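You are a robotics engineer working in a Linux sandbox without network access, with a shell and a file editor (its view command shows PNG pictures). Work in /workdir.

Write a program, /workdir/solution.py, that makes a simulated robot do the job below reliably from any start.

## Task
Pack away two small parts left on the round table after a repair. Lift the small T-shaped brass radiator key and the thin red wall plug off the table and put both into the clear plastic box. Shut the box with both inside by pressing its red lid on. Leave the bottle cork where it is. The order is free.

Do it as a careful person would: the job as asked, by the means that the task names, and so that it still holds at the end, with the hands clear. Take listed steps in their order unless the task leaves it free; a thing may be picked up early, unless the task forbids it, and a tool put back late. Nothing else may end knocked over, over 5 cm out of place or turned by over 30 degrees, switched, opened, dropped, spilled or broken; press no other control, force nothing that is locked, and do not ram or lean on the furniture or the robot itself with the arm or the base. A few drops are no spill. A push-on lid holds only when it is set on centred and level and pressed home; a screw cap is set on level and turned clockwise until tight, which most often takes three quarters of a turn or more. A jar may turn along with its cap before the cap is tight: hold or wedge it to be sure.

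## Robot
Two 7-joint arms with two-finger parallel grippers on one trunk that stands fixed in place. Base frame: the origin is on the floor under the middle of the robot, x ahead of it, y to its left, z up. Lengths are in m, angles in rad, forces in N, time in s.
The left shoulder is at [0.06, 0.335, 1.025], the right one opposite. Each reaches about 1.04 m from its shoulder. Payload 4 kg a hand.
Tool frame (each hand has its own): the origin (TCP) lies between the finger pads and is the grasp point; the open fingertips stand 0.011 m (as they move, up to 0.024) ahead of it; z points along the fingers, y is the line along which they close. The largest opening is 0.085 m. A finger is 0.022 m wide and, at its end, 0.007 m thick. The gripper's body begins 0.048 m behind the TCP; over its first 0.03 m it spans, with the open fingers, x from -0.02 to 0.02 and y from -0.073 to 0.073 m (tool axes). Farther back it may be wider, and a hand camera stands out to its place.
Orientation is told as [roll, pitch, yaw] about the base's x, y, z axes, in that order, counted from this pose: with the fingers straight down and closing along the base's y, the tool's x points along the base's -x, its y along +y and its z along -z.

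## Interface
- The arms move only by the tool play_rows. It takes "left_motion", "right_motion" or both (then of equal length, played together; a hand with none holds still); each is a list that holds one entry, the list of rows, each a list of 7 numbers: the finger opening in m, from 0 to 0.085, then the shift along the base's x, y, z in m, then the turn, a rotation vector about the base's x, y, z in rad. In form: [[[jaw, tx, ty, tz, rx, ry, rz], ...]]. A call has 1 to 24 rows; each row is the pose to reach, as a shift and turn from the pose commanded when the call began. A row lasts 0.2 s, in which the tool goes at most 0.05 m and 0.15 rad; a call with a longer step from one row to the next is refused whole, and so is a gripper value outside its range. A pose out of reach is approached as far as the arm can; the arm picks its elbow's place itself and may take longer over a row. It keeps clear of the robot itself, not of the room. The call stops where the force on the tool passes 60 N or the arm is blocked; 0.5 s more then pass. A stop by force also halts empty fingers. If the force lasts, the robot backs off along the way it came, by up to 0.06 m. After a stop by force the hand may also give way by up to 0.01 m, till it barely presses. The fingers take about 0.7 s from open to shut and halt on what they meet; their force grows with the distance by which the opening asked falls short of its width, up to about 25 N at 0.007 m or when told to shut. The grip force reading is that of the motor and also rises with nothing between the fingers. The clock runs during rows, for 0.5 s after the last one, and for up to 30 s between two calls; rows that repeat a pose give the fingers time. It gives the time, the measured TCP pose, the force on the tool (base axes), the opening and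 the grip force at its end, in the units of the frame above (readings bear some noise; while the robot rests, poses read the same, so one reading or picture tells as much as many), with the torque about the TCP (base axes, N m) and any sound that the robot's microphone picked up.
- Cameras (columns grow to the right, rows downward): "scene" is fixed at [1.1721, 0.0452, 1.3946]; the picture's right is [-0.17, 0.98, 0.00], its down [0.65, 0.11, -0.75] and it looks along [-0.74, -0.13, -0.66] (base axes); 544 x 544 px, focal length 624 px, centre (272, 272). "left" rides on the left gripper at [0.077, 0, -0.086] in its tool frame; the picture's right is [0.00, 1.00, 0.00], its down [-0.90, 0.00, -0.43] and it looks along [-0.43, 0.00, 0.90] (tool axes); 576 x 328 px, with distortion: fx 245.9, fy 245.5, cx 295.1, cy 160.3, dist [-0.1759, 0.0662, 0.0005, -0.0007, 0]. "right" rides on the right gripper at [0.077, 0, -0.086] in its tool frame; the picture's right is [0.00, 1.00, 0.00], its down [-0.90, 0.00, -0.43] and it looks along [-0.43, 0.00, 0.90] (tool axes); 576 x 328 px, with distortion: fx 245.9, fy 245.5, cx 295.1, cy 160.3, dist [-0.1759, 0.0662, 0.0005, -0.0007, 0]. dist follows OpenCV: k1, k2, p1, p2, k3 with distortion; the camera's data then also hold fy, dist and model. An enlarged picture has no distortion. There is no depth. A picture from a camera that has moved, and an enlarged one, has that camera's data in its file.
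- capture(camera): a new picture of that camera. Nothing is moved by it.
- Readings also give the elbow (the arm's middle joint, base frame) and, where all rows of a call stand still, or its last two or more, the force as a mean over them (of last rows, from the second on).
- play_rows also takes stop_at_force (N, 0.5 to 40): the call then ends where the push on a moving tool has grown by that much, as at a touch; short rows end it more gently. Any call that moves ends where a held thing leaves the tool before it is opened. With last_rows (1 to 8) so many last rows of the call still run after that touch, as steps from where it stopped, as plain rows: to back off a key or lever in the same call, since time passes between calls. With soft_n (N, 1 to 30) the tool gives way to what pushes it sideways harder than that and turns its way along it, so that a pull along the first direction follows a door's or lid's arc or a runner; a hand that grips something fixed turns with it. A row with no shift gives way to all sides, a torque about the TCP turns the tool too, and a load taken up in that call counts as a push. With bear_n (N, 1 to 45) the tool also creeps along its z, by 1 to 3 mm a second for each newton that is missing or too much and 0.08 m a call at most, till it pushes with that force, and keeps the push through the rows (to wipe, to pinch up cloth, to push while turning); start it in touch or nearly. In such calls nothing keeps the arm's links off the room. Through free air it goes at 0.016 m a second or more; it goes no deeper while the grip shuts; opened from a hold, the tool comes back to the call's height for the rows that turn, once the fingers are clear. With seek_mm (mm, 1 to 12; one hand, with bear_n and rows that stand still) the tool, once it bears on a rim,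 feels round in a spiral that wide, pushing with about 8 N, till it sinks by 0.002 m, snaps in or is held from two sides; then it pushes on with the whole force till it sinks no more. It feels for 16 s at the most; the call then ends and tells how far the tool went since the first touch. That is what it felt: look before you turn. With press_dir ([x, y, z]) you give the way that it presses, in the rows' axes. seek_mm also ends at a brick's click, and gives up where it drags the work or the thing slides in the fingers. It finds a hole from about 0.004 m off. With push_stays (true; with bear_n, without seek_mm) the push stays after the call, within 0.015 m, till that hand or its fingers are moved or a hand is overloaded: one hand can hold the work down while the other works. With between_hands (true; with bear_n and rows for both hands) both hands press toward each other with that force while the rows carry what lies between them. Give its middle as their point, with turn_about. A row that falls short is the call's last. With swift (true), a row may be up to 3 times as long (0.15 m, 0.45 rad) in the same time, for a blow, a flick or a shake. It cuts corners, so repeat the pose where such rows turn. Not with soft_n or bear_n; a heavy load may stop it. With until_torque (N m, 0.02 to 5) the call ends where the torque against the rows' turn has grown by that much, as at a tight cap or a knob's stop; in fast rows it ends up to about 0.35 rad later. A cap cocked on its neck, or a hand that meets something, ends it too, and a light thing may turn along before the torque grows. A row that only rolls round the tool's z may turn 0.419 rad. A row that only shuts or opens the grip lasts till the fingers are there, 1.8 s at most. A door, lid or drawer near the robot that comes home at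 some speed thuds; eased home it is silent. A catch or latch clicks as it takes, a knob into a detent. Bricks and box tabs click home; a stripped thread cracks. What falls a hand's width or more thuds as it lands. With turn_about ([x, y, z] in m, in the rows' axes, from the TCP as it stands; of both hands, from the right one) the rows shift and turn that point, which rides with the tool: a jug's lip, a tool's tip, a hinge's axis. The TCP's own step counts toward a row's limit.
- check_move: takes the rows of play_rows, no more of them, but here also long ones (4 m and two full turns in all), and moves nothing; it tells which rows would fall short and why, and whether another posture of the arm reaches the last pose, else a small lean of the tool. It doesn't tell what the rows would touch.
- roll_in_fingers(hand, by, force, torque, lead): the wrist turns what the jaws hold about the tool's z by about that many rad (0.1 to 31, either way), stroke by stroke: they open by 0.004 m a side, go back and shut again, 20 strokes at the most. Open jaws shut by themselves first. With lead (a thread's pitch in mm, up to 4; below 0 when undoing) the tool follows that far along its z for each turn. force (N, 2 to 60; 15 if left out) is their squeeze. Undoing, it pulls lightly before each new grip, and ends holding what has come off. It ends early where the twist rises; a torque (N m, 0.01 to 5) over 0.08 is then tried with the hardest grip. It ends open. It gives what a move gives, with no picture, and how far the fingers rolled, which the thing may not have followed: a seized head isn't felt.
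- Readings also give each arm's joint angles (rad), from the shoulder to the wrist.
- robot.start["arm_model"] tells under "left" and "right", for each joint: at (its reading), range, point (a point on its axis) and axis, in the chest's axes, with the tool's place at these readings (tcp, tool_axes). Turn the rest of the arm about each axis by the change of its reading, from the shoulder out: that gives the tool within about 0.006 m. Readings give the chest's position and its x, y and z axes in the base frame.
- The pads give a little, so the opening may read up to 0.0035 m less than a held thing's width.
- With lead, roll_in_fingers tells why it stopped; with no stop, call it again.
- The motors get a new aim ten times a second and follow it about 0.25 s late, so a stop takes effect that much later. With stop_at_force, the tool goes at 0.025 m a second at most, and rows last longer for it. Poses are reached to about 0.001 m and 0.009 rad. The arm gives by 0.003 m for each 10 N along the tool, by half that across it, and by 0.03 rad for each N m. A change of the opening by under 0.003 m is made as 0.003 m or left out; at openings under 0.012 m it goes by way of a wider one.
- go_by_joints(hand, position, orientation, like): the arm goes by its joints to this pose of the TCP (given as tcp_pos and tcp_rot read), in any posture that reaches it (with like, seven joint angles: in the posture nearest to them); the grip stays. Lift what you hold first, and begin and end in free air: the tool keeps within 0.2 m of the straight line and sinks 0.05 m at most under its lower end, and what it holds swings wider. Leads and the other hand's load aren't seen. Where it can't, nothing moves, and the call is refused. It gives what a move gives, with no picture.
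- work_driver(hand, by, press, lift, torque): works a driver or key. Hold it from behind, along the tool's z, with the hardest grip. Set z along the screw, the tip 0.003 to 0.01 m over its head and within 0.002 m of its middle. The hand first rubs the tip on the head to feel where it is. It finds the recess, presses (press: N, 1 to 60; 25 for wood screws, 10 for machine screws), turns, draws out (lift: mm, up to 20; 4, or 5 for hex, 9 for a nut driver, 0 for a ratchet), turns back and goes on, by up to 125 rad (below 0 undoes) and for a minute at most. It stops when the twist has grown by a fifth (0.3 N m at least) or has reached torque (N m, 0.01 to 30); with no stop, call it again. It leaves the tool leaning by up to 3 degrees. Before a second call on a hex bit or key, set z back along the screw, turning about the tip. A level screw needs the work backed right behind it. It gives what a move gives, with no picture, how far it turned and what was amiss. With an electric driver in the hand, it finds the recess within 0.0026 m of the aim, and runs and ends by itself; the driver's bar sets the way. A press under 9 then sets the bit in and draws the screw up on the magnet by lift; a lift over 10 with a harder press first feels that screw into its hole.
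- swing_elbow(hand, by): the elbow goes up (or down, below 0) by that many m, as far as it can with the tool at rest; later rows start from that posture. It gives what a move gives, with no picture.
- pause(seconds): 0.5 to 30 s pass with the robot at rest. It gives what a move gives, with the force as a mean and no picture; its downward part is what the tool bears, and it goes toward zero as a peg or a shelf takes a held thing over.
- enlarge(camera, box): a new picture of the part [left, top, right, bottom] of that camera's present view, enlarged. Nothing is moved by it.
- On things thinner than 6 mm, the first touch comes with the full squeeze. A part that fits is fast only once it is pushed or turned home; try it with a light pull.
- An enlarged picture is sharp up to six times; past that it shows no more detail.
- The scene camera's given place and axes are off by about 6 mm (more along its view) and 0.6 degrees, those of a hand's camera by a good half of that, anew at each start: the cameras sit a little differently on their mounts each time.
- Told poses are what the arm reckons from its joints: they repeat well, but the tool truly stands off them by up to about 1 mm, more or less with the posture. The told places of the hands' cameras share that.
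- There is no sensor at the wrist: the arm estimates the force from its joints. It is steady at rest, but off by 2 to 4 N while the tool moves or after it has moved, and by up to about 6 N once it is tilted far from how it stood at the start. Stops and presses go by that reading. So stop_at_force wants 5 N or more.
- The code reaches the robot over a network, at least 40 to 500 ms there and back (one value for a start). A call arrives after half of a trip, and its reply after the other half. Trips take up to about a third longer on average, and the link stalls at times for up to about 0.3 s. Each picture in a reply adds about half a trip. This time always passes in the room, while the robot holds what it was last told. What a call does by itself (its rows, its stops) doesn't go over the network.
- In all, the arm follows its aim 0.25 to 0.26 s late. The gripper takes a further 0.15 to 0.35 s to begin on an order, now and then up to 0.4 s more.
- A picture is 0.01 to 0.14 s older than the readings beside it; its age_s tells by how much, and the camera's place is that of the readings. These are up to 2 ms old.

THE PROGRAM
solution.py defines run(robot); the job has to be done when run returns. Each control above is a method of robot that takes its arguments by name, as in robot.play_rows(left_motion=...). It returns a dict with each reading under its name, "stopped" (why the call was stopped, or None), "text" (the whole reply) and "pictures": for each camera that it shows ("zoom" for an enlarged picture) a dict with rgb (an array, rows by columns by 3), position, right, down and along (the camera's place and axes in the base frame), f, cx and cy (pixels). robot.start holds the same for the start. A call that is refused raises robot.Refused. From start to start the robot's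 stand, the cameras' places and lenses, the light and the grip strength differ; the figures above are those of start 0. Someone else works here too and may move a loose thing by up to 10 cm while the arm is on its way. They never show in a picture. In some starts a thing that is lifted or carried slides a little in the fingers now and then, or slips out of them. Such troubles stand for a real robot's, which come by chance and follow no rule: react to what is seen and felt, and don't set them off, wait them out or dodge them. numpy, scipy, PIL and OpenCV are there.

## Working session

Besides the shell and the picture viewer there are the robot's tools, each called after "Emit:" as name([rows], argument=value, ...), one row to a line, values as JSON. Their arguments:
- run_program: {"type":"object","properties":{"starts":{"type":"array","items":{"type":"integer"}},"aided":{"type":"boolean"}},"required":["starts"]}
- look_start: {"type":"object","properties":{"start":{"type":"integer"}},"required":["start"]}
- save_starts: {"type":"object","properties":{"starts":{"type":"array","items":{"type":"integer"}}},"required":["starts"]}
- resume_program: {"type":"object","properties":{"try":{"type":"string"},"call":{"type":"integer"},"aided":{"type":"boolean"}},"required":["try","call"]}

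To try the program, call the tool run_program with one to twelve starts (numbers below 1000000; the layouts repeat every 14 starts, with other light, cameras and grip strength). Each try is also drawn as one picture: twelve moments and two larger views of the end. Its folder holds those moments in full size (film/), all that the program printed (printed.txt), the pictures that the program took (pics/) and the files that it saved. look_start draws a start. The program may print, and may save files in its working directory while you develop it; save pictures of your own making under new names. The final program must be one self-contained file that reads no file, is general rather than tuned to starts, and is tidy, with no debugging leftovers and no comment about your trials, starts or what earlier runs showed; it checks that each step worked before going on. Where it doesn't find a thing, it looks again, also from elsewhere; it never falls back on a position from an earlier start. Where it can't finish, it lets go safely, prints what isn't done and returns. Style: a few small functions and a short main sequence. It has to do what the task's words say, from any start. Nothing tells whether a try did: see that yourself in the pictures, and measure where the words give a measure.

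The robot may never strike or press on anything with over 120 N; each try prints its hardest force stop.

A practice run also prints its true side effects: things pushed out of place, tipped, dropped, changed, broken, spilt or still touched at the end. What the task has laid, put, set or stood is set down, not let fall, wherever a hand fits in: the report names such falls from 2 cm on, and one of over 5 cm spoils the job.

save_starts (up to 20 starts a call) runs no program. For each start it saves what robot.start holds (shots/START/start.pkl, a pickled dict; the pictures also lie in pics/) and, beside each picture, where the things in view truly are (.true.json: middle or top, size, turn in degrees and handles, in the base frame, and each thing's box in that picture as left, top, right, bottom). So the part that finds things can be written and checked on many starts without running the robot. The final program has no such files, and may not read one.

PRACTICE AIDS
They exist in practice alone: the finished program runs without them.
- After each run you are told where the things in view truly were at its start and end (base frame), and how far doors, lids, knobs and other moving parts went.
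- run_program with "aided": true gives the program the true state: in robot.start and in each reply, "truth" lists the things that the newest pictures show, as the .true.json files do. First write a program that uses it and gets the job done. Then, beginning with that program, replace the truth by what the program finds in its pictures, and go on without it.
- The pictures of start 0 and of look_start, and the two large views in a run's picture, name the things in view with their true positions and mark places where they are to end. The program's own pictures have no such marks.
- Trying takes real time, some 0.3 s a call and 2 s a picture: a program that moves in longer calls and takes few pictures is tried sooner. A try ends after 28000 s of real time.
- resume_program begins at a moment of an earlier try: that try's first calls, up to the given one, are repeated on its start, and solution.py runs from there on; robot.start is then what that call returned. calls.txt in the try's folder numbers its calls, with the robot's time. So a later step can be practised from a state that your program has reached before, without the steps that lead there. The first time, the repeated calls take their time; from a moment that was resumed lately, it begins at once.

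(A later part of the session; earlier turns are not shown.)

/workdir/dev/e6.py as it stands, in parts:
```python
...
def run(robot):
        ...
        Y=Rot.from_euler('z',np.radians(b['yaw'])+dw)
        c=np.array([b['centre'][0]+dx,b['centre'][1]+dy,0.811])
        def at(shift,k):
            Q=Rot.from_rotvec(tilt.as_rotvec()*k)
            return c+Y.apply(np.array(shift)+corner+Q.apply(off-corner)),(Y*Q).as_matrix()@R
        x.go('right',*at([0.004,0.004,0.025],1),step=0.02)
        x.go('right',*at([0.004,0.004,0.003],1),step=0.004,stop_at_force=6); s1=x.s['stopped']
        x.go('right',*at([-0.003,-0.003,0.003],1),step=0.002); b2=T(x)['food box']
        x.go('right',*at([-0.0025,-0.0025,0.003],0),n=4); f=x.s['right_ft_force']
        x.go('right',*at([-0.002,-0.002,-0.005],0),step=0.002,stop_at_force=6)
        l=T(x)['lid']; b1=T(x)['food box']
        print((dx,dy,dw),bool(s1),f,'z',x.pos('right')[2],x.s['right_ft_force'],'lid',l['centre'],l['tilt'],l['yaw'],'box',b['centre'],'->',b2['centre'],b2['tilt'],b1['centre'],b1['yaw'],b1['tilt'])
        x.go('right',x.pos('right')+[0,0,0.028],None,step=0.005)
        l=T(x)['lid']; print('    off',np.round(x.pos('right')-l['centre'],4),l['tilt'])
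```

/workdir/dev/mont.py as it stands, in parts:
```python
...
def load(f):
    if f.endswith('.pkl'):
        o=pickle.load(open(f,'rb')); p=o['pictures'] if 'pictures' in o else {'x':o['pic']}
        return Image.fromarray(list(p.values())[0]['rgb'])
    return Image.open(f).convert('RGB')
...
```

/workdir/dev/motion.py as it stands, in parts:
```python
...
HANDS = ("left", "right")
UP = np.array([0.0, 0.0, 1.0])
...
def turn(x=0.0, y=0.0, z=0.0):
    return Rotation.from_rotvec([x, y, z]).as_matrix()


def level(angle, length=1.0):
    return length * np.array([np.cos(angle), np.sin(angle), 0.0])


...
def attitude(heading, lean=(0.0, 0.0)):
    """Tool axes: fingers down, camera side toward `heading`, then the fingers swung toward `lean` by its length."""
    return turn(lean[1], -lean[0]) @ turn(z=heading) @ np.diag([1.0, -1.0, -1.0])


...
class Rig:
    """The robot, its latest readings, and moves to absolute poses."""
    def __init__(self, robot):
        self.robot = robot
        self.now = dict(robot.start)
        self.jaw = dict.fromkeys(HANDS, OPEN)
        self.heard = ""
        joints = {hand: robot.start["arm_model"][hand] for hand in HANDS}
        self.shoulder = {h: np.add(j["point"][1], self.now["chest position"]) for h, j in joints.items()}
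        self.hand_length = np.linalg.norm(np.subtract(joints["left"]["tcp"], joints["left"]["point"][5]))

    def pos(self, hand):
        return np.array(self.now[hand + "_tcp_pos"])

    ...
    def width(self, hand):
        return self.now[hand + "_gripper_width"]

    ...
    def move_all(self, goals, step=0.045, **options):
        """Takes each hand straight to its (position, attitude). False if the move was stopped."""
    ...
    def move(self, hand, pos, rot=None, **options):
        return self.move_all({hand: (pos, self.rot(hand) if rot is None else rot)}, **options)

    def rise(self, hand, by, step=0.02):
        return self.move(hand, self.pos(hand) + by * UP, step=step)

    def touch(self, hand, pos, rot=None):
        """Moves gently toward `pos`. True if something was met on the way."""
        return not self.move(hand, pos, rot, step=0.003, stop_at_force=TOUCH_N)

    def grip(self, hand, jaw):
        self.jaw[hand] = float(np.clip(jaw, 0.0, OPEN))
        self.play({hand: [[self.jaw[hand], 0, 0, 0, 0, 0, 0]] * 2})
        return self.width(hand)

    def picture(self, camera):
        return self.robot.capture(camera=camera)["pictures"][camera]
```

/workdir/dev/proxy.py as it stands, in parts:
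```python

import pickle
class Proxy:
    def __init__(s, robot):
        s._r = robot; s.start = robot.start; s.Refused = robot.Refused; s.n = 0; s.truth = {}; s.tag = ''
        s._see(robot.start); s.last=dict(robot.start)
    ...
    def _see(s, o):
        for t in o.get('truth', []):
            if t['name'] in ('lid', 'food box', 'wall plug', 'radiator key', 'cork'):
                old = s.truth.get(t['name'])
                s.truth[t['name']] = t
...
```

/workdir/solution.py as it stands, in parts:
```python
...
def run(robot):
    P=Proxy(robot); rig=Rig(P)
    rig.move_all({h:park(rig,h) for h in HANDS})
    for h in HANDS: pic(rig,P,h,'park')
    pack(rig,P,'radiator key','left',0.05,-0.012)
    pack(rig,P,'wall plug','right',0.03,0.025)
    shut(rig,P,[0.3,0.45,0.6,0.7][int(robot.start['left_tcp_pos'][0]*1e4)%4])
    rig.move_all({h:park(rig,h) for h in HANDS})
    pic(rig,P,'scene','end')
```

```bash
cd /workdir; for d in runs/009* runs/01* runs/02*; do echo $d; grep -E "MOVED|MISSED|LOST|NOT SEAT|heard|left the tool|out of reach|Error" $d/printed.txt | cut -c1-250; done
```

```text
runs/009_start10
MOVED wall plug [ 0.5   -0.002  0.753] (array([0.581, 0.034, 0.753]), np.float64(0.0))
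#80 111.3 r [0.6918,0.0437,0.8387] [-0.087,0.138,3.138] F[-6.3,-3.6,30.2] w0.0 box[0.695,0.045,0.78]y0t0 lid[0.695,0.045,0.809]y0t0 key[0.683,0.045,0.758]y-90t0 plug[0.733,0.045,0.757]y89t0 ['heard: snap']
runs/009_start11
NOT SEATED
runs/009_start12
MOVED radiator key [0.59  0.218 0.754] (array([0.521, 0.238, 0.754]), np.float64(0.017453292519943295))
MISSED
#41 60.2 r [0.4997,-0.0014,0.8799] [0.0,0.002,-3.14] F[-1.9,0.1,0.0] w0.0 plug[0.499,-0.001,0.754]y-4t0 ['stopped in row 1 (right hand): the held thing left the tool; the commanded pose is now the measured one']
#70 103.7 r [0.6965,-0.2122,0.857] [0.0,0.314,3.142] F[-1.5,0.4,0.6] w0.0 lid[0.717,-0.176,0.763]y-1t3 ['stopped in row 4 (right hand): the held thing left the tool; the commanded pose is now the measured one']
LOST lid
NOT SEATED
runs/009_start13
#74 112.6 r [0.7379,0.0939,0.8385] [-0.213,0.314,3.108] F[-8.0,-4.6,30.0] w0.0 box[0.745,0.099,0.78]y0t0 lid[0.745,0.099,0.809]y0t0 key[0.739,0.1,0.758]y-90t0 plug[0.797,0.098,0.757]y89t0 ['heard: snap']
runs/009_start14
#74 108.1 r [0.7368,-0.0062,0.8391] [-0.099,0.19,3.129] F[-9.2,-4.7,30.2] w0.0 box[0.742,-0.004,0.78]y-1t0 lid[0.742,-0.004,0.809]y-1t0 key[0.743,-0.002,0.758]y-90t0 plug[0.787,-0.003,0.757]y90t0 ['heard: snap']
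runs/009_start3
#74 111.4 r [0.74,-0.0069,0.8387] [-0.1,0.195,3.131] F[-7.7,-4.7,30.1] w0.0 box[0.744,-0.005,0.78]y0t0 lid[0.744,-0.005,0.809]y0t0 key[0.747,-0.004,0.758]y-92t0 plug[0.785,-0.006,0.757]y87t0 ['heard: snap']
runs/009_start4
MOVED wall plug [ 0.5   -0.002  0.753] (array([ 0.57 , -0.021,  0.753]), np.float64(0.0))
NOT SEATED
runs/009_start5
#16 27.6 l [0.7128,0.1471,0.8644] [-0.049,0.051,2.023] F[1.7,-0.7,2.7] w0.0 key[0.7,0.175,0.754]y-59t0 ['stopped in row 9 (left hand): the held thing left the tool; the commanded pose is now the measured one']
LOST
#65 121.0 r [0.7426,-0.1623,0.8125] [-0.003,0.508,3.136] F[-1.9,-1.0,-2.8] w0.0 lid[0.769,-0.123,0.763]y-2t3 ['stopped in row 5 (right hand): the held thing left the tool; the commanded pose is now the measured one']
LOST lid
#99 170.3 r [0.7391,0.093,0.8391] [-0.208,0.313,3.11] F[-9.1,-6.0,29.3] w0.0 box[0.746,0.097,0.78]y-1t0 lid[0.746,0.097,0.809]y-1t0 key[0.74,0.097,0.758]y-90t0 plug[0.796,0.096,0.757]y90t0 ['heard: snap']
runs/009_start6
#74 122.4 r [0.7362,-0.006,0.8383] [-0.101,0.197,3.129] F[-8.3,-4.9,29.5] w0.0 box[0.74,-0.004,0.78]y0t0 lid[0.74,-0.004,0.809]y0t0 key[0.742,-0.004,0.758]y-91t0 plug[0.784,-0.003,0.757]y89t0 ['heard: snap']
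runs/009_start7
#74 110.4 r [0.6913,0.0444,0.8379] [-0.096,0.141,3.14] F[-8.5,-5.0,30.1] w0.0 box[0.694,0.046,0.78]y0t0 lid[0.694,0.046,0.809]y0t0 key[0.681,0.047,0.758]y-90t0 plug[0.733,0.044,0.757]y89t0 ['heard: snap']
runs/009_start8
#74 108.8 r [0.7408,0.0927,0.8387] [-0.208,0.307,3.112] F[-7.0,-5.1,28.6] w0.0 box[0.747,0.096,0.78]y0t0 lid[0.747,0.096,0.809]y0t0 key[0.74,0.098,0.758]y-90t0 plug[0.798,0.096,0.757]y91t0 ['heard: snap']
runs/009_start9
#54 94.2 r [0.7457,-0.2614,0.8103] [-0.002,0.358,3.142] F[-1.6,-0.8,0.2] w0.0 lid[0.77,-0.22,0.763]y0t3 ['stopped in row 5 (right hand): the held thing left the tool; the commanded pose is now the measured one']
LOST lid
NOT SEATED
runs/01*
runs/02*grep: runs/01*/printed.txt: No such file or directory
grep: runs/02*/printed.txt: No such file or directory
```

```bash
cd /workdir; python3 - <<'EOF'
s=open('dev/proxy.py').read()
s=s.replace("print(f","log(f").replace("import pickle\n","import pickle\ndef log(*a):\n    with open('log.txt','a') as f: print(*a,file=f)\n")
open('dev/proxy.py','w').write(s)
import pickle
print({i:pickle.load(open(f'shots/{i}/start.pkl','rb'))['left_tcp_pos'][0] for i in (1,4,7,10,12,15,18)})
EOF
cat > dev/e7.py <<'EOF'
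TABLE=0.75
def tp(P,name):
    t=P.truth[name]; return np.array(t['centre']),np.radians(t['yaw'])
def park(rig,hand):
    return rig.shoulder[hand]+[0.40,0,0.0],attitude(0,(0.5,0))
def run(robot):
    role={0.3988:0,0.4094:1,0.4954:2,0.4847:3,0.4696:4,0.413:5,0.5065:6}[robot.start['left_tcp_pos'][0]]
    P=Proxy(robot); rig=Rig(P); hand='right'; ln=0.4
    rig.move_all({h:park(rig,h) for h in HANDS})
    for k in range(4):
        rig.picture('scene'); rig.picture('right')
        l,ly=tp(P,'lid')
        rot=attitude(ly,level(ly,ln+0.057)[:2])
        tip=np.r_[l[:2],TABLE+0.018]+turn(z=ly)@[-0.01,-0.042,0]-rot[:,2]*0.023+UP*0.011*np.sin(ln)
        rig.jaw[hand]=0.03
        rig.move(hand,tip+0.015*UP,rot); rig.picture('right')
        if np.linalg.norm(tp(P,'lid')[0]-l)>0.004: rig.rise(hand,0.1); continue
        rig.touch(hand,tip-0.01*UP,rot)
        rig.grip(hand,0)
        rig.rise(hand,0.02,step=0.005)
        rot=attitude(ly,level(ly,ln)[:2])
        rig.move(hand,rig.pos(hand)+0.05*UP,rot,step=0.02)
        if rig.width(hand)>0.005: break
        rig.rise(hand,0.05)
    rig.picture('scene')
    if role==0:
        rig.move(hand,np.array([0.66,-0.15,0.98]),rot)
        rig.move(hand,np.array([0.72,-0.10,1.0]),attitude(0,(1.75,0)))
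        rig.move(hand,np.array([0.75,-0.15,1.05]),attitude(0,(2.1,0)))
        rig.picture('scene'); l,_=tp(P,'lid'); c=robot.start['pictures']['scene']; q=l-c['position']; u=c['cx']+c['f']*(q@c['right'])/(q@c['along']); v=c['cy']+c['f']*(q@c['down'])/(q@c['along'])
        rig.move(hand,np.array([0.75,-0.08,0.95]),attitude(0,(2.1,0)))
        rig.picture('scene')
        rig.move(hand,np.array([0.62,-0.12,1.0]),rot)
        rig.move('left',np.array([0.62,0.10,0.93]),attitude(-1.57,(0,-1.9)))
        P.tag='side'; rig.picture('left'); P.enlarge(camera='left',box=[150,60,440,260])
        return
    b,by=tp(P,'food box')
    off=turn(z=-ly)@(rig.pos(hand)-tp(P,'lid')[0]); R=turn(z=-ly)@rot
    seat=np.r_[b[:2],TABLE+0.061]
    def at(dx,dy,dz): return seat+off+np.array([dx,dy,dz])*1e-3,R
    def rep(tag):
        T=P.truth; print(tag,np.round((rig.pos(hand)-seat-off)*1e3,1),np.round(rig.now['right_ft_force'][2],1),'lid',np.round((T['lid']['centre']-seat)*1e3),T['lid']['tilt'],'box',np.round((T['food box']['centre']-b)*1e3)[:2],T['food box']['yaw'])
    rig.move(hand,*at(0,0,25)); rig.picture('scene'); rig.picture('right')
    if role in (1,2,3,4):
        ax={1:(1,0),2:(-1,0),3:(0,1),4:(0,-1)}[role]
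        for d in (0,0.5,1,1.5,2,2.5,3):
            rig.move(hand,*at(ax[0]*d,ax[1]*d,21),step=0.01); rig.move(hand,*at(ax[0]*d,ax[1]*d,20),step=0.01)
            rig.touch(hand,*at(ax[0]*d,ax[1]*d,-6)); rep(f'{ax} {d}')
            rig.rise(hand,0.02,step=0.01)
    else:
        for d in ([(0,4),(0,-4),(4,0)] if role==5 else [(3,3),(3,-3),(0,3)]):
            seat=np.r_[tp(P,'food box')[0][:2],TABLE+0.061]; b=tp(P,'food box')[0]
            rig.move(hand,*at(*d,21),step=0.01); rig.touch(hand,*at(*d,-6)); rep(f'{d} touch')
            z=(rig.pos(hand)-seat-off)[2]*1e3-1
            for k in (0.5,0,-0.5):
                rig.move(hand,*at(d[0]*k,d[1]*k,z),step=0.0005); rep('   slide')
            rig.rise(hand,0.02,step=0.01)
EOF
cat dev/motion.py dev/proxy.py dev/e7.py > solution.py
```

```text
{1: 0.3988, 4: 0.4094, 7: 0.4954, 10: 0.4847, 12: 0.4696, 15: 0.413, 18: 0.5065}
```

Emit:
run_program(starts=[1,4,7,10,12,15,18], aided=true)

```text
start 1: the program ran to its end; ended at 43 s after 22 calls; force stops 0; side effects: food box/cap is still touched; picture: runs/010_start1/film.png
truly, at the start (base frame, m): radiator key middle [0.59, 0.218, 0.754], turned 0.0 degrees; food box middle [0.7, 0.048, 0.78], turned 0.0 degrees; wall plug middle [0.5, -0.002, 0.753], turned 0.0 degrees
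truly, at the end (base frame, m): radiator key middle [0.59, 0.218, 0.754], turned 0.0 degrees; food box middle [0.7, 0.048, 0.78], turned 0.0 degrees; lid middle [0.638, -0.078, 0.969], turned 1.0 degrees; cork middle [0.75, 0.248, 0.764], turned 0.0 degrees; dining table middle [0.8, 0.048, 0.375], turned 3.0 degrees

start 4: the program ran to its end; ended at 62 s after 42 calls; force stops 0; side effects: food box/cap is still touched; picture: runs/010_start4/film.png
truly, at the start (base frame, m): radiator key middle [0.59, 0.218, 0.754], turned 0.0 degrees; food box middle [0.7, 0.048, 0.78], turned 0.0 degrees; wall plug middle [0.5, -0.002, 0.753], turned 0.0 degrees; lid middle [0.719, -0.17, 0.763], turned 0.0 degrees
truly, at the end (base frame, m): radiator key middle [0.59, 0.218, 0.754], turned 0.0 degrees; food box middle [0.7, 0.048, 0.78], turned 0.0 degrees; wall plug middle [0.5, -0.002, 0.753], turned 0.0 degrees; lid middle [0.703, 0.048, 0.839], turned 0.0 degrees; dining table middle [0.8, 0.048, 0.375], turned 3.0 degrees; cork middle [0.75, 0.248, 0.764], turned 0.0 degrees; cork-backed place mat middle [1.103, 0.066, 0.767], turned 5.0 degrees; coaster middle [1.103, 0.085, 0.781], turned 2.0 degrees; cork-backed place mat middle [1.102, 0.065, 0.762], turned 5.0 degrees; cork-backed place mat middle [1.101, 0.066, 0.757], turned 4.0 degrees; cork-backed place mat middle [1.1, 0.065, 0.752], turned 3.0 degrees; coaster middle [1.105, 0.085, 0.786], turned 4.0 degrees; coaster middle [1.103, 0.085, 0.772], turned -2.0 degrees; coaster middle [1.105, 0.085, 0.777], turned 0.0 degrees
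(1, 0) 0 [0.8 0.3 5.7] 1.2 lid [0. 0. 4.] 3 box [0. 0.] 0.0
(1, 0) 0.5 [-0.1  0.   0. ] 0.8 lid [0. 0. 0.] 0 box [0. 0.] 0.0
(1, 0) 1 [ 1.6 -0.5  8.5] -0.9 lid [1. 0. 6.] 4 box [0. 0.] 0.0
(1, 0) 1.5 [ 1.5 -0.1  5.8] -0.2 lid [1. 0. 4.] 4 box [0. 0.] 0.0
(1, 0) 2 [2.4 0.3 5.9] 0.5 lid [2. 0. 4.] 4 box [0. 0.] 0.0
(1, 0) 2.5 [ 2.7 -0.2  5.8] 1.7 lid [2. 0. 4.] 5 box [0. 0.] 0.0
(1, 0) 3 [3.2 0.2 8.3] 0.9 lid [3. 0. 8.] 0 box [0. 0.] 0.0

start 7: the program ran to its end; ended at 60 s after 42 calls; force stops 0; side effects: food box/cap is still touched; picture: runs/010_start7/film.png
truly, at the start (base frame, m): radiator key middle [0.59, 0.218, 0.754], turned 0.0 degrees; food box middle [0.7, 0.048, 0.78], turned 0.0 degrees; wall plug middle [0.5, -0.002, 0.753], turned 0.0 degrees; cork middle [0.75, 0.248, 0.764], turned 0.0 degrees; lid middle [0.719, -0.17, 0.763], turned 0.0 degrees
truly, at the end (base frame, m): radiator key middle [0.59, 0.218, 0.754], turned 0.0 degrees; food box middle [0.698, 0.048, 0.78], turned 0.0 degrees; wall plug middle [0.5, -0.002, 0.753], turned 0.0 degrees; lid middle [0.697, 0.049, 0.839], turned 0.0 degrees; dining table middle [0.8, 0.048, 0.375], turned 3.0 degrees; cork middle [0.75, 0.248, 0.764], turned 0.0 degrees; cork-backed place mat middle [1.103, 0.066, 0.767], turned 5.0 degrees; cork-backed place mat middle [1.102, 0.065, 0.762], turned 5.0 degrees; cork-backed place mat middle [1.101, 0.066, 0.757], turned 4.0 degrees; cork-backed place mat middle [1.1, 0.065, 0.752], turned 3.0 degrees
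(-1, 0) 0 [ 0.3 -0.5 -0.3] 1.7 lid [1. 0. 0.] 0 box [1. 0.] 0.0
(-1, 0) 0.5 [-0.3 -0.7 -0.3] 2.0 lid [0. 0. 0.] 1 box [0. 0.] 0.0
(-1, 0) 1 [-0.2  0.3  8.1] 0.7 lid [0. 1. 8.] 0 box [0. 0.] 0.0
(-1, 0) 1.5 [-1.5  0.6  8.3] 2.5 lid [-1.  1.  8.] 0 box [0. 0.] 0.0
(-1, 0) 2 [-2.  -0.3  8. ] 1.6 lid [-2.  0.  8.] 0 box [-1.  0.] 0.0
(-1, 0) 2.5 [-2.1  0.3  8.2] 0.6 lid [-2.  1.  8.] 0 box [-1.  0.] 0.0
(-1, 0) 3 [-2.6  0.1  8.3] 0.2 lid [-2.  1.  8.] 0 box [-2.  0.] 0.0

start 10: the program ran to its end; ended at 57 s after 42 calls; force stops 0; side effects: food box/cap is still touched; picture: runs/010_start10/film.png
truly, at the start (base frame, m): radiator key middle [0.59, 0.218, 0.754], turned 0.0 degrees; food box middle [0.7, 0.048, 0.78], turned 0.0 degrees; wall plug middle [0.5, -0.002, 0.753], turned 0.0 degrees; cork middle [0.75, 0.248, 0.764], turned 0.0 degrees; lid middle [0.719, -0.17, 0.763], turned 0.0 degrees
truly, at the end (base frame, m): radiator key middle [0.59, 0.218, 0.754], turned 0.0 degrees; food box middle [0.7, 0.047, 0.78], turned -1.0 degrees; wall plug middle [0.5, -0.002, 0.753], turned 0.0 degrees; lid middle [0.7, 0.05, 0.839], turned 0.0 degrees; dining table middle [0.8, 0.048, 0.375], turned 3.0 degrees; cork middle [0.75, 0.248, 0.764], turned 0.0 degrees; coaster middle [1.103, 0.085, 0.781], turned 2.0 degrees; cork-backed place mat middle [1.103, 0.066, 0.767], turned 5.0 degrees; cork-backed place mat middle [1.102, 0.065, 0.762], turned 5.0 degrees; cork-backed place mat middle [1.101, 0.066, 0.757], turned 4.0 degrees; cork-backed place mat middle [1.1, 0.065, 0.752], turned 3.0 degrees; coaster middle [1.105, 0.085, 0.786], turned 4.0 degrees; coaster middle [1.103, 0.085, 0.772], turned -2.0 degrees; coaster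 middle [1.105, 0.085, 0.777], turned 0.0 degrees
(0, 1) 0 [ 0.2 -0.5  0.5] 2.7 lid [ 0. -1.  0.] 1 box [ 0. -1.] -1.0
(0, 1) 0.5 [0.  1.6 9.1] 2.4 lid [0. 1. 9.] 1 box [ 0. -1.] -1.0
(0, 1) 1 [0.4 0.7 8.9] 2.3 lid [0. 0. 8.] 1 box [ 0. -1.] -1.0
(0, 1) 1.5 [0.8 1.9 9. ] 3.9 lid [1. 1. 8.] 0 box [ 0. -1.] -1.0
(0, 1) 2 [0.9 1.5 9. ] 1.2 lid [1. 1. 9.] 0 box [ 0. -1.] -1.0
(0, 1) 2.5 [0.8 2.4 9.1] 0.7 lid [1. 2. 8.] 0 box [ 0. -1.] -1.0
(0, 1) 3 [0.4 3.4 9.1] 2.1 lid [0. 3. 8.] 0 box [ 0. -1.] -1.0

start 12: the program ran to its end; ended at 83 s after 60 calls; force stops 0; side effects: food box/cap is still touched; picture: runs/010_start12/film.png
truly, at the start (base frame, m): radiator key middle [0.59, 0.218, 0.754], turned 0.0 degrees; food box middle [0.7, 0.048, 0.78], turned 0.0 degrees; wall plug middle [0.5, -0.002, 0.753], turned 0.0 degrees; cork middle [0.75, 0.248, 0.764], turned 0.0 degrees; lid middle [0.719, -0.17, 0.763], turned 0.0 degrees
truly, at the end (base frame, m): radiator key middle [0.59, 0.218, 0.754], turned 0.0 degrees; food box middle [0.698, 0.045, 0.78], turned 0.0 degrees; wall plug middle [0.5, -0.002, 0.753], turned 0.0 degrees; lid middle [0.7, 0.045, 0.835], turned 0.0 degrees; dining table middle [0.8, 0.048, 0.375], turned 3.0 degrees; cork middle [0.75, 0.248, 0.764], turned 0.0 degrees; cork-backed place mat middle [1.103, 0.066, 0.767], turned 5.0 degrees; cork-backed place mat middle [1.102, 0.065, 0.762], turned 5.0 degrees; coaster middle [1.103, 0.085, 0.781], turned 2.0 degrees; cork-backed place mat middle [1.101, 0.066, 0.757], turned 4.0 degrees; cork-backed place mat middle [1.1, 0.065, 0.752], turned 3.0 degrees; coaster middle [1.105, 0.085, 0.786], turned 4.0 degrees; coaster middle [1.103, 0.085,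 0.772], turned -2.0 degrees; coaster middle [1.105, 0.085, 0.777], turned 0.0 degrees
(0, -1) 0 [ 0.1 -0.4 -1. ] 0.7 lid [ 0. -1.  0.] 0 box [0. 0.] 0.0
(0, -1) 0.5 [ 0.8 -0.5  4.5] 0.1 lid [ 0. -1.  4.] 3 box [-1. -1.] 0.0
(0, -1) 1 [ 1.1 -0.9  2.5] -0.7 lid [ 0. -1.  4.] 4 box [-1.  0.] 0.0
(0, -1) 1.5 [ 0.6 -0.6  1.2] 1.1 lid [0. 0. 3.] 4 box [-1.  0.] 0.0
(0, -1) 2 [ 0.3 -1.7  1.2] 1.8 lid [-1. -1.  3.] 4 box [-1.  0.] 0.0
(0, -1) 2.5 [ 0.9 -1.8  4.4] 1.6 lid [ 0. -2.  5.] 5 box [-2. -1.] 0.0
(0, -1) 3 [ 0.6 -3.2  3.6] -0.3 lid [-1. -3.  5.] 4 box [-1. -2.] 0.0

start 15: the program ran to its end; ended at 58 s after 32 calls; force stops 0; side effects: food box/cap is still touched; picture: runs/010_start15/film.png
truly, at the start (base frame, m): radiator key middle [0.59, 0.218, 0.754], turned 0.0 degrees; food box middle [0.7, 0.048, 0.78], turned 0.0 degrees; wall plug middle [0.5, -0.002, 0.753], turned 0.0 degrees; lid middle [0.719, -0.17, 0.763], turned 0.0 degrees
truly, at the end (base frame, m): radiator key middle [0.59, 0.218, 0.754], turned 0.0 degrees; food box middle [0.695, 0.049, 0.78], turned -1.0 degrees; wall plug middle [0.5, -0.002, 0.753], turned 0.0 degrees; lid middle [0.695, 0.048, 0.836], turned -1.0 degrees; dining table middle [0.8, 0.048, 0.375], turned 3.0 degrees; cork middle [0.75, 0.248, 0.764], turned 0.0 degrees; cork-backed place mat middle [1.103, 0.066, 0.767], turned 5.0 degrees; cork-backed place mat middle [1.102, 0.065, 0.762], turned 5.0 degrees; cork-backed place mat middle [1.101, 0.066, 0.757], turned 4.0 degrees; cork-backed place mat middle [1.1, 0.065, 0.752], turned 3.0 degrees
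(0, 4) touch [0.6 5.1 7.9] 1.0 lid [1. 6. 8.] 0 box [0. 0.] 0.0
   slide [-0.7  2.3  7.8] 2.0 lid [0. 3. 8.] 0 box [0. 0.] 0.0
   slide [0.1 0.5 7.7] 3.6 lid [0. 1. 8.] 0 box [0. 0.] 0.0
   slide [-0.1 -3.8  7.1] 3.4 lid [ 0. -3.  7.] 0 box [ 0. -2.] 0.0
(0, -4) touch [ 0.4 -4.1 -1.7] 1.6 lid [ 0. -3.  5.] 9 box [0. 0.] 0.0
   slide [-0.5 -1.7  0.3] 5.6 lid [ 0. -1.  2.] 3 box [ 0. -1.] -1.0
   slide [0.1 0.2 0.5] 10.0 lid [1. 0. 1.] 2 box [1. 0.] -1.0
   slide [ 0.7  0.9 -0.6] 13.3 lid [ 1.  1. -1.] 1 box [1. 1.] -1.0
(4, 0) touch [ 5.  -0.6  6.2] 1.3 lid [5. 0. 5.] 5 box [0. 0.] -1.0
   slide [0.8 0.1 4.9] -1.3 lid [1. 0. 4.] 4 box [0. 1.] -1.0
   slide [ 1.  -0.3  5.8] -1.9 lid [1. 1. 6.] 3 box [1. 1.] -1.0
   slide [-2.1  1.1  4.8] -2.3 lid [-2.  1.  4.] 3 box [-2.  1.] -1.0

start 18: the program ran to its end; ended at 48 s after 32 calls; force stops 0; side effects: food box/cap is still touched; picture: runs/010_start18/film.png
truly, at the start (base frame, m): radiator key middle [0.59, 0.218, 0.754], turned 0.0 degrees; food box middle [0.7, 0.048, 0.78], turned 0.0 degrees; wall plug middle [0.5, -0.002, 0.753], turned 0.0 degrees; cork middle [0.75, 0.248, 0.764], turned 0.0 degrees
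truly, at the end (base frame, m): radiator key middle [0.59, 0.218, 0.754], turned 0.0 degrees; food box middle [0.694, 0.049, 0.78], turned 0.0 degrees; wall plug middle [0.5, -0.002, 0.753], turned 0.0 degrees; lid middle [0.694, 0.048, 0.837], turned 1.0 degrees; dining table middle [0.8, 0.048, 0.375], turned 3.0 degrees; cork middle [0.75, 0.248, 0.764], turned 0.0 degrees; cork-backed place mat middle [1.103, 0.066, 0.767], turned 5.0 degrees; cork-backed place mat middle [1.102, 0.065, 0.762], turned 5.0 degrees; coaster middle [1.103, 0.085, 0.781], turned 2.0 degrees; cork-backed place mat middle [1.101, 0.066, 0.757], turned 4.0 degrees; cork-backed place mat middle [1.1, 0.065, 0.752], turned 3.0 degrees; coaster middle [1.105, 0.085, 0.786], turned 4.0 degrees; coaster middle [1.103, 0.085, 0.772], turned -2.0 degrees; coaster middle [1.105, 0.085, 0.777], turned 0.0 degrees
(3, 3) touch [3.2 3.3 7.5] 1.7 lid [3. 4. 8.] 0 box [0. 0.] 0.0
   slide [1.4 0.8 7.7] 2.3 lid [1. 1. 8.] 0 box [0. 0.] 0.0
   slide [0.4 0.2 7.8] 3.5 lid [0. 1. 8.] 0 box [0. 0.] 0.0
   slide [-2.1 -1.5  3.2] 0.6 lid [-2. -1.  4.] 0 box [-3. -1.] -1.0
(3, -3) touch [ 3.6 -3.1  6.8] 0.5 lid [ 3. -2.  9.] 3 box [1. 0.] -1.0
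   slide [ 1.1 -2.   5.1] 0.4 lid [ 0. -1.  6.] 2 box [ 0. -1.] -1.0
   slide [0.4 0.6 5.9] 0.2 lid [-1.  1.  7.] 2 box [-1.  1.] 0.0
   slide [-1.9  1.3  6. ] 0.0 lid [-2.  2.  8.] 3 box [-2.  2.] 0.0
(0, 3) touch [0.  3.1 7.8] 1.2 lid [0. 4. 9.] 1 box [-1.  0.] 0.0
   slide [-0.1  1.9  7.5] 1.1 lid [-1.  3.  9.] 1 box [-1.  0.] 0.0
   slide [0.  0.  7.5] 3.7 lid [-1.  1.  9.] 1 box [-1.  0.] 0.0
   slide [ 0.2 -0.8  7.3] 3.7 lid [-1.  0.  9.] 2 box [-1. -1.] 1.0
```

```bash
cd /workdir && ls && ls dev runs && cat dev/motion.py dev/proxy.py
```

```text
dev
pics
runs
shots
solution.py
start0
dev:
a1.py
e1.py
e2.py
e3.py
e4.py
e5.py
e6.py
e7.py
mont.py
motion.py
proxy.py
xlib.py

runs:
002_start0
003_start1
004_start1
005_start1
006_start1
007_start1
008_start2
009_start10
009_start11
009_start12
009_start13
009_start14
009_start3
009_start4
009_start5
009_start6
009_start7
009_start8
009_start9
010_start1
010_start10
010_start12
010_start15
010_start18
010_start4
010_start7
import cv2
import numpy as np
from scipy.optimize import least_squares
from scipy.spatial.transform import Rotation

HANDS = ("left", "right")
UP = np.array([0.0, 0.0, 1.0])
OPEN = 0.085
REACH = 0.712
TOUCH_N = 6
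CAMERA_AT = np.array([0.077, 0.0, -0.086])
CAMERA_SLANT = 0.29


def turn(x=0.0, y=0.0, z=0.0):
    return Rotation.from_rotvec([x, y, z]).as_matrix()


def level(angle, length=1.0):
    return length * np.array([np.cos(angle), np.sin(angle), 0.0])


def bearing(v):
    return np.arctan2(v[1], v[0])


def wrap(angle, period=2 * np.pi):
    return (angle + period / 2) % period - period / 2


def attitude(heading, lean=(0.0, 0.0)):
    """Tool axes: fingers down, camera side toward `heading`, then the fingers swung toward `lean` by its length."""
    return turn(lean[1], -lean[0]) @ turn(z=heading) @ np.diag([1.0, -1.0, -1.0])


def tip_ahead(jaw):
    return np.sqrt(0.0575 ** 2 - (jaw / 2 - 0.005) ** 2) - 0.0333


class Rig:
    """The robot, its latest readings, and moves to absolute poses."""

    def __init__(self, robot):
        self.robot = robot
        self.now = dict(robot.start)
        self.jaw = dict.fromkeys(HANDS, OPEN)
        self.heard = ""
        joints = {hand: robot.start["arm_model"][hand] for hand in HANDS}
        self.shoulder = {h: np.add(j["point"][1], self.now["chest position"]) for h, j in joints.items()}
        self.hand_length = np.linalg.norm(np.subtract(joints["left"]["tcp"], joints["left"]["point"][5]))

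    def pos(self, hand):
        return np.array(self.now[hand + "_tcp_pos"])

    def rot(self, hand):
        return Rotation.from_euler("xyz", self.now[hand + "_tcp_rot"]).as_matrix() @ np.diag([-1.0, 1.0, -1.0])

    def width(self, hand):
        return self.now[hand + "_gripper_width"]

    def outward(self, hand, point):
        return bearing(point - self.shoulder[hand])

    def reaches(self, hand, pos, rot):
        wrist = pos - self.hand_length * rot[:, 2] - self.shoulder[hand]
        return 0.3 < np.linalg.norm(wrist) < REACH and abs(wrap(bearing(rot[:, 0]) - bearing(wrist))) < 2.3

    def angles(self, hand, rot):
        """Heading and lean of an attitude; the heading is counted the way that the wrist can turn."""
        z = rot[:, 2]
        lean = z[:2] / np.sinc(np.arccos(np.clip(-z[2], -1, 1)) / np.pi)
        middle = -0.3 if hand == "left" else 0.3
        heading = bearing(turn(-lean[1], lean[0]) @ rot[:, 0])
        return np.array([middle + wrap(heading - middle), *lean])

    def play(self, rows, **options):
        reply = self.robot.play_rows(**{hand + "_motion": [r] for hand, r in rows.items()}, **options)
        self.now.update(reply)
        self.heard = " ".join(line for line in reply["text"].splitlines() if line.startswith("heard"))
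        return not reply["stopped"]

    def move_all(self, goals, step=0.045, **options):
        """Takes each hand straight to its (position, attitude). False if the move was stopped."""
        while True:
            ways = {h: (pos - self.pos(h), self.angles(h, self.rot(h)), self.angles(h, rot))
                    for h, (pos, rot) in goals.items()}
            count = int(max(max(np.linalg.norm(shift) / step, (abs(b[0] - a[0]) + np.linalg.norm(b[1:] - a[1:])) / 0.14)
                            for shift, a, b in ways.values())) + 1
            rows = {hand: [] for hand in goals}
            for part in np.arange(1, min(count, 22) + 1) / count:
                for hand, (shift, a, b) in ways.items():
                    heading, *lean = a + part * (b - a)
                    spin = Rotation.from_matrix(attitude(heading, lean) @ self.rot(hand).T).as_rotvec()
                    rows[hand].append([self.jaw[hand], *(part * shift).tolist(), *spin.tolist()])
            if not self.play(rows, **options):
                return False
            if count <= 22 or "out of reach" in self.now["text"]:
                return True

    def move(self, hand, pos, rot=None, **options):
        return self.move_all({hand: (pos, self.rot(hand) if rot is None else rot)}, **options)

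    def rise(self, hand, by, step=0.02):
        return self.move(hand, self.pos(hand) + by * UP, step=step)

    def touch(self, hand, pos, rot=None):
        """Moves gently toward `pos`. True if something was met on the way."""
        return not self.move(hand, pos, rot, step=0.003, stop_at_force=TOUCH_N)

    def grip(self, hand, jaw):
        self.jaw[hand] = float(np.clip(jaw, 0.0, OPEN))
        self.play({hand: [[self.jaw[hand], 0, 0, 0, 0, 0, 0]] * 2})
        return self.width(hand)

    def picture(self, camera):
        return self.robot.capture(camera=camera)["pictures"][camera]

import pickle
def log(*a):
    with open('log.txt','a') as f: print(*a,file=f)
class Proxy:
    def __init__(s, robot):
        s._r = robot; s.start = robot.start; s.Refused = robot.Refused; s.n = 0; s.truth = {}; s.tag = ''
        s._see(robot.start); s.last=dict(robot.start)
        pickle.dump(robot.start, open('start.pkl', 'wb'))
    def _see(s, o):
        for t in o.get('truth', []):
            if t['name'] in ('lid', 'food box', 'wall plug', 'radiator key', 'cork'):
                old = s.truth.get(t['name'])
                s.truth[t['name']] = t
    def __getattr__(s, name):
        f = getattr(s._r, name)
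        def call(**kw):
            o = f(**kw); s.n += 1; s._see(o)
            short = ' '.join(f"{n.split()[-1]}{t['centre']}y{t['yaw']:.0f}t{t['tilt']}".replace(' ', '') for n, t in sorted(s.truth.items()) if s.last.get('T'+n) != (t['centre'], t['yaw'], t['tilt']))
            for n, t in s.truth.items(): s.last['T'+n] = (t['centre'], t['yaw'], t['tilt'])
            if name in ('capture', 'enlarge'):
                pickle.dump(dict(pic=list(o['pictures'].values())[0], truth=dict(s.truth), seen=[t['name'] for t in o.get('truth', [])], now={k: v for k, v in s.last.items() if k != 'pictures'}, cam=kw['camera'], tag=s.tag), open(f'p{s.n:03d}_{kw["camera"]}_{s.tag}.pkl', 'wb'))
                log(f'#{s.n} {name} {kw["camera"]} {s.tag} {short}')
            else:
                s.last.update(o)
                extra = [l[:150] for l in o['text'].split('\n') if not l.startswith(('left_', 'right_', 'time_s', 'chest')) and 'allow a turn' not in l]
                for h in ('left', 'right'):
                    if h + '_motion' in kw or kw.get('hand') == h:
                        log(f"#{s.n} {o['time_s']} {h[0]} {o[h+'_tcp_pos']} {o[h+'_tcp_rot']} F{o[h+'_ft_force']} w{o[h+'_gripper_width']}".replace(', ', ','), short, [e.replace('the force on the tool changed by as much as was asked; the commanded pose now lies on the row\'s line, as far along as the tool got'[:100], 'TOUCH')[:130] for e in extra] or '')
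            return o
        return call
```

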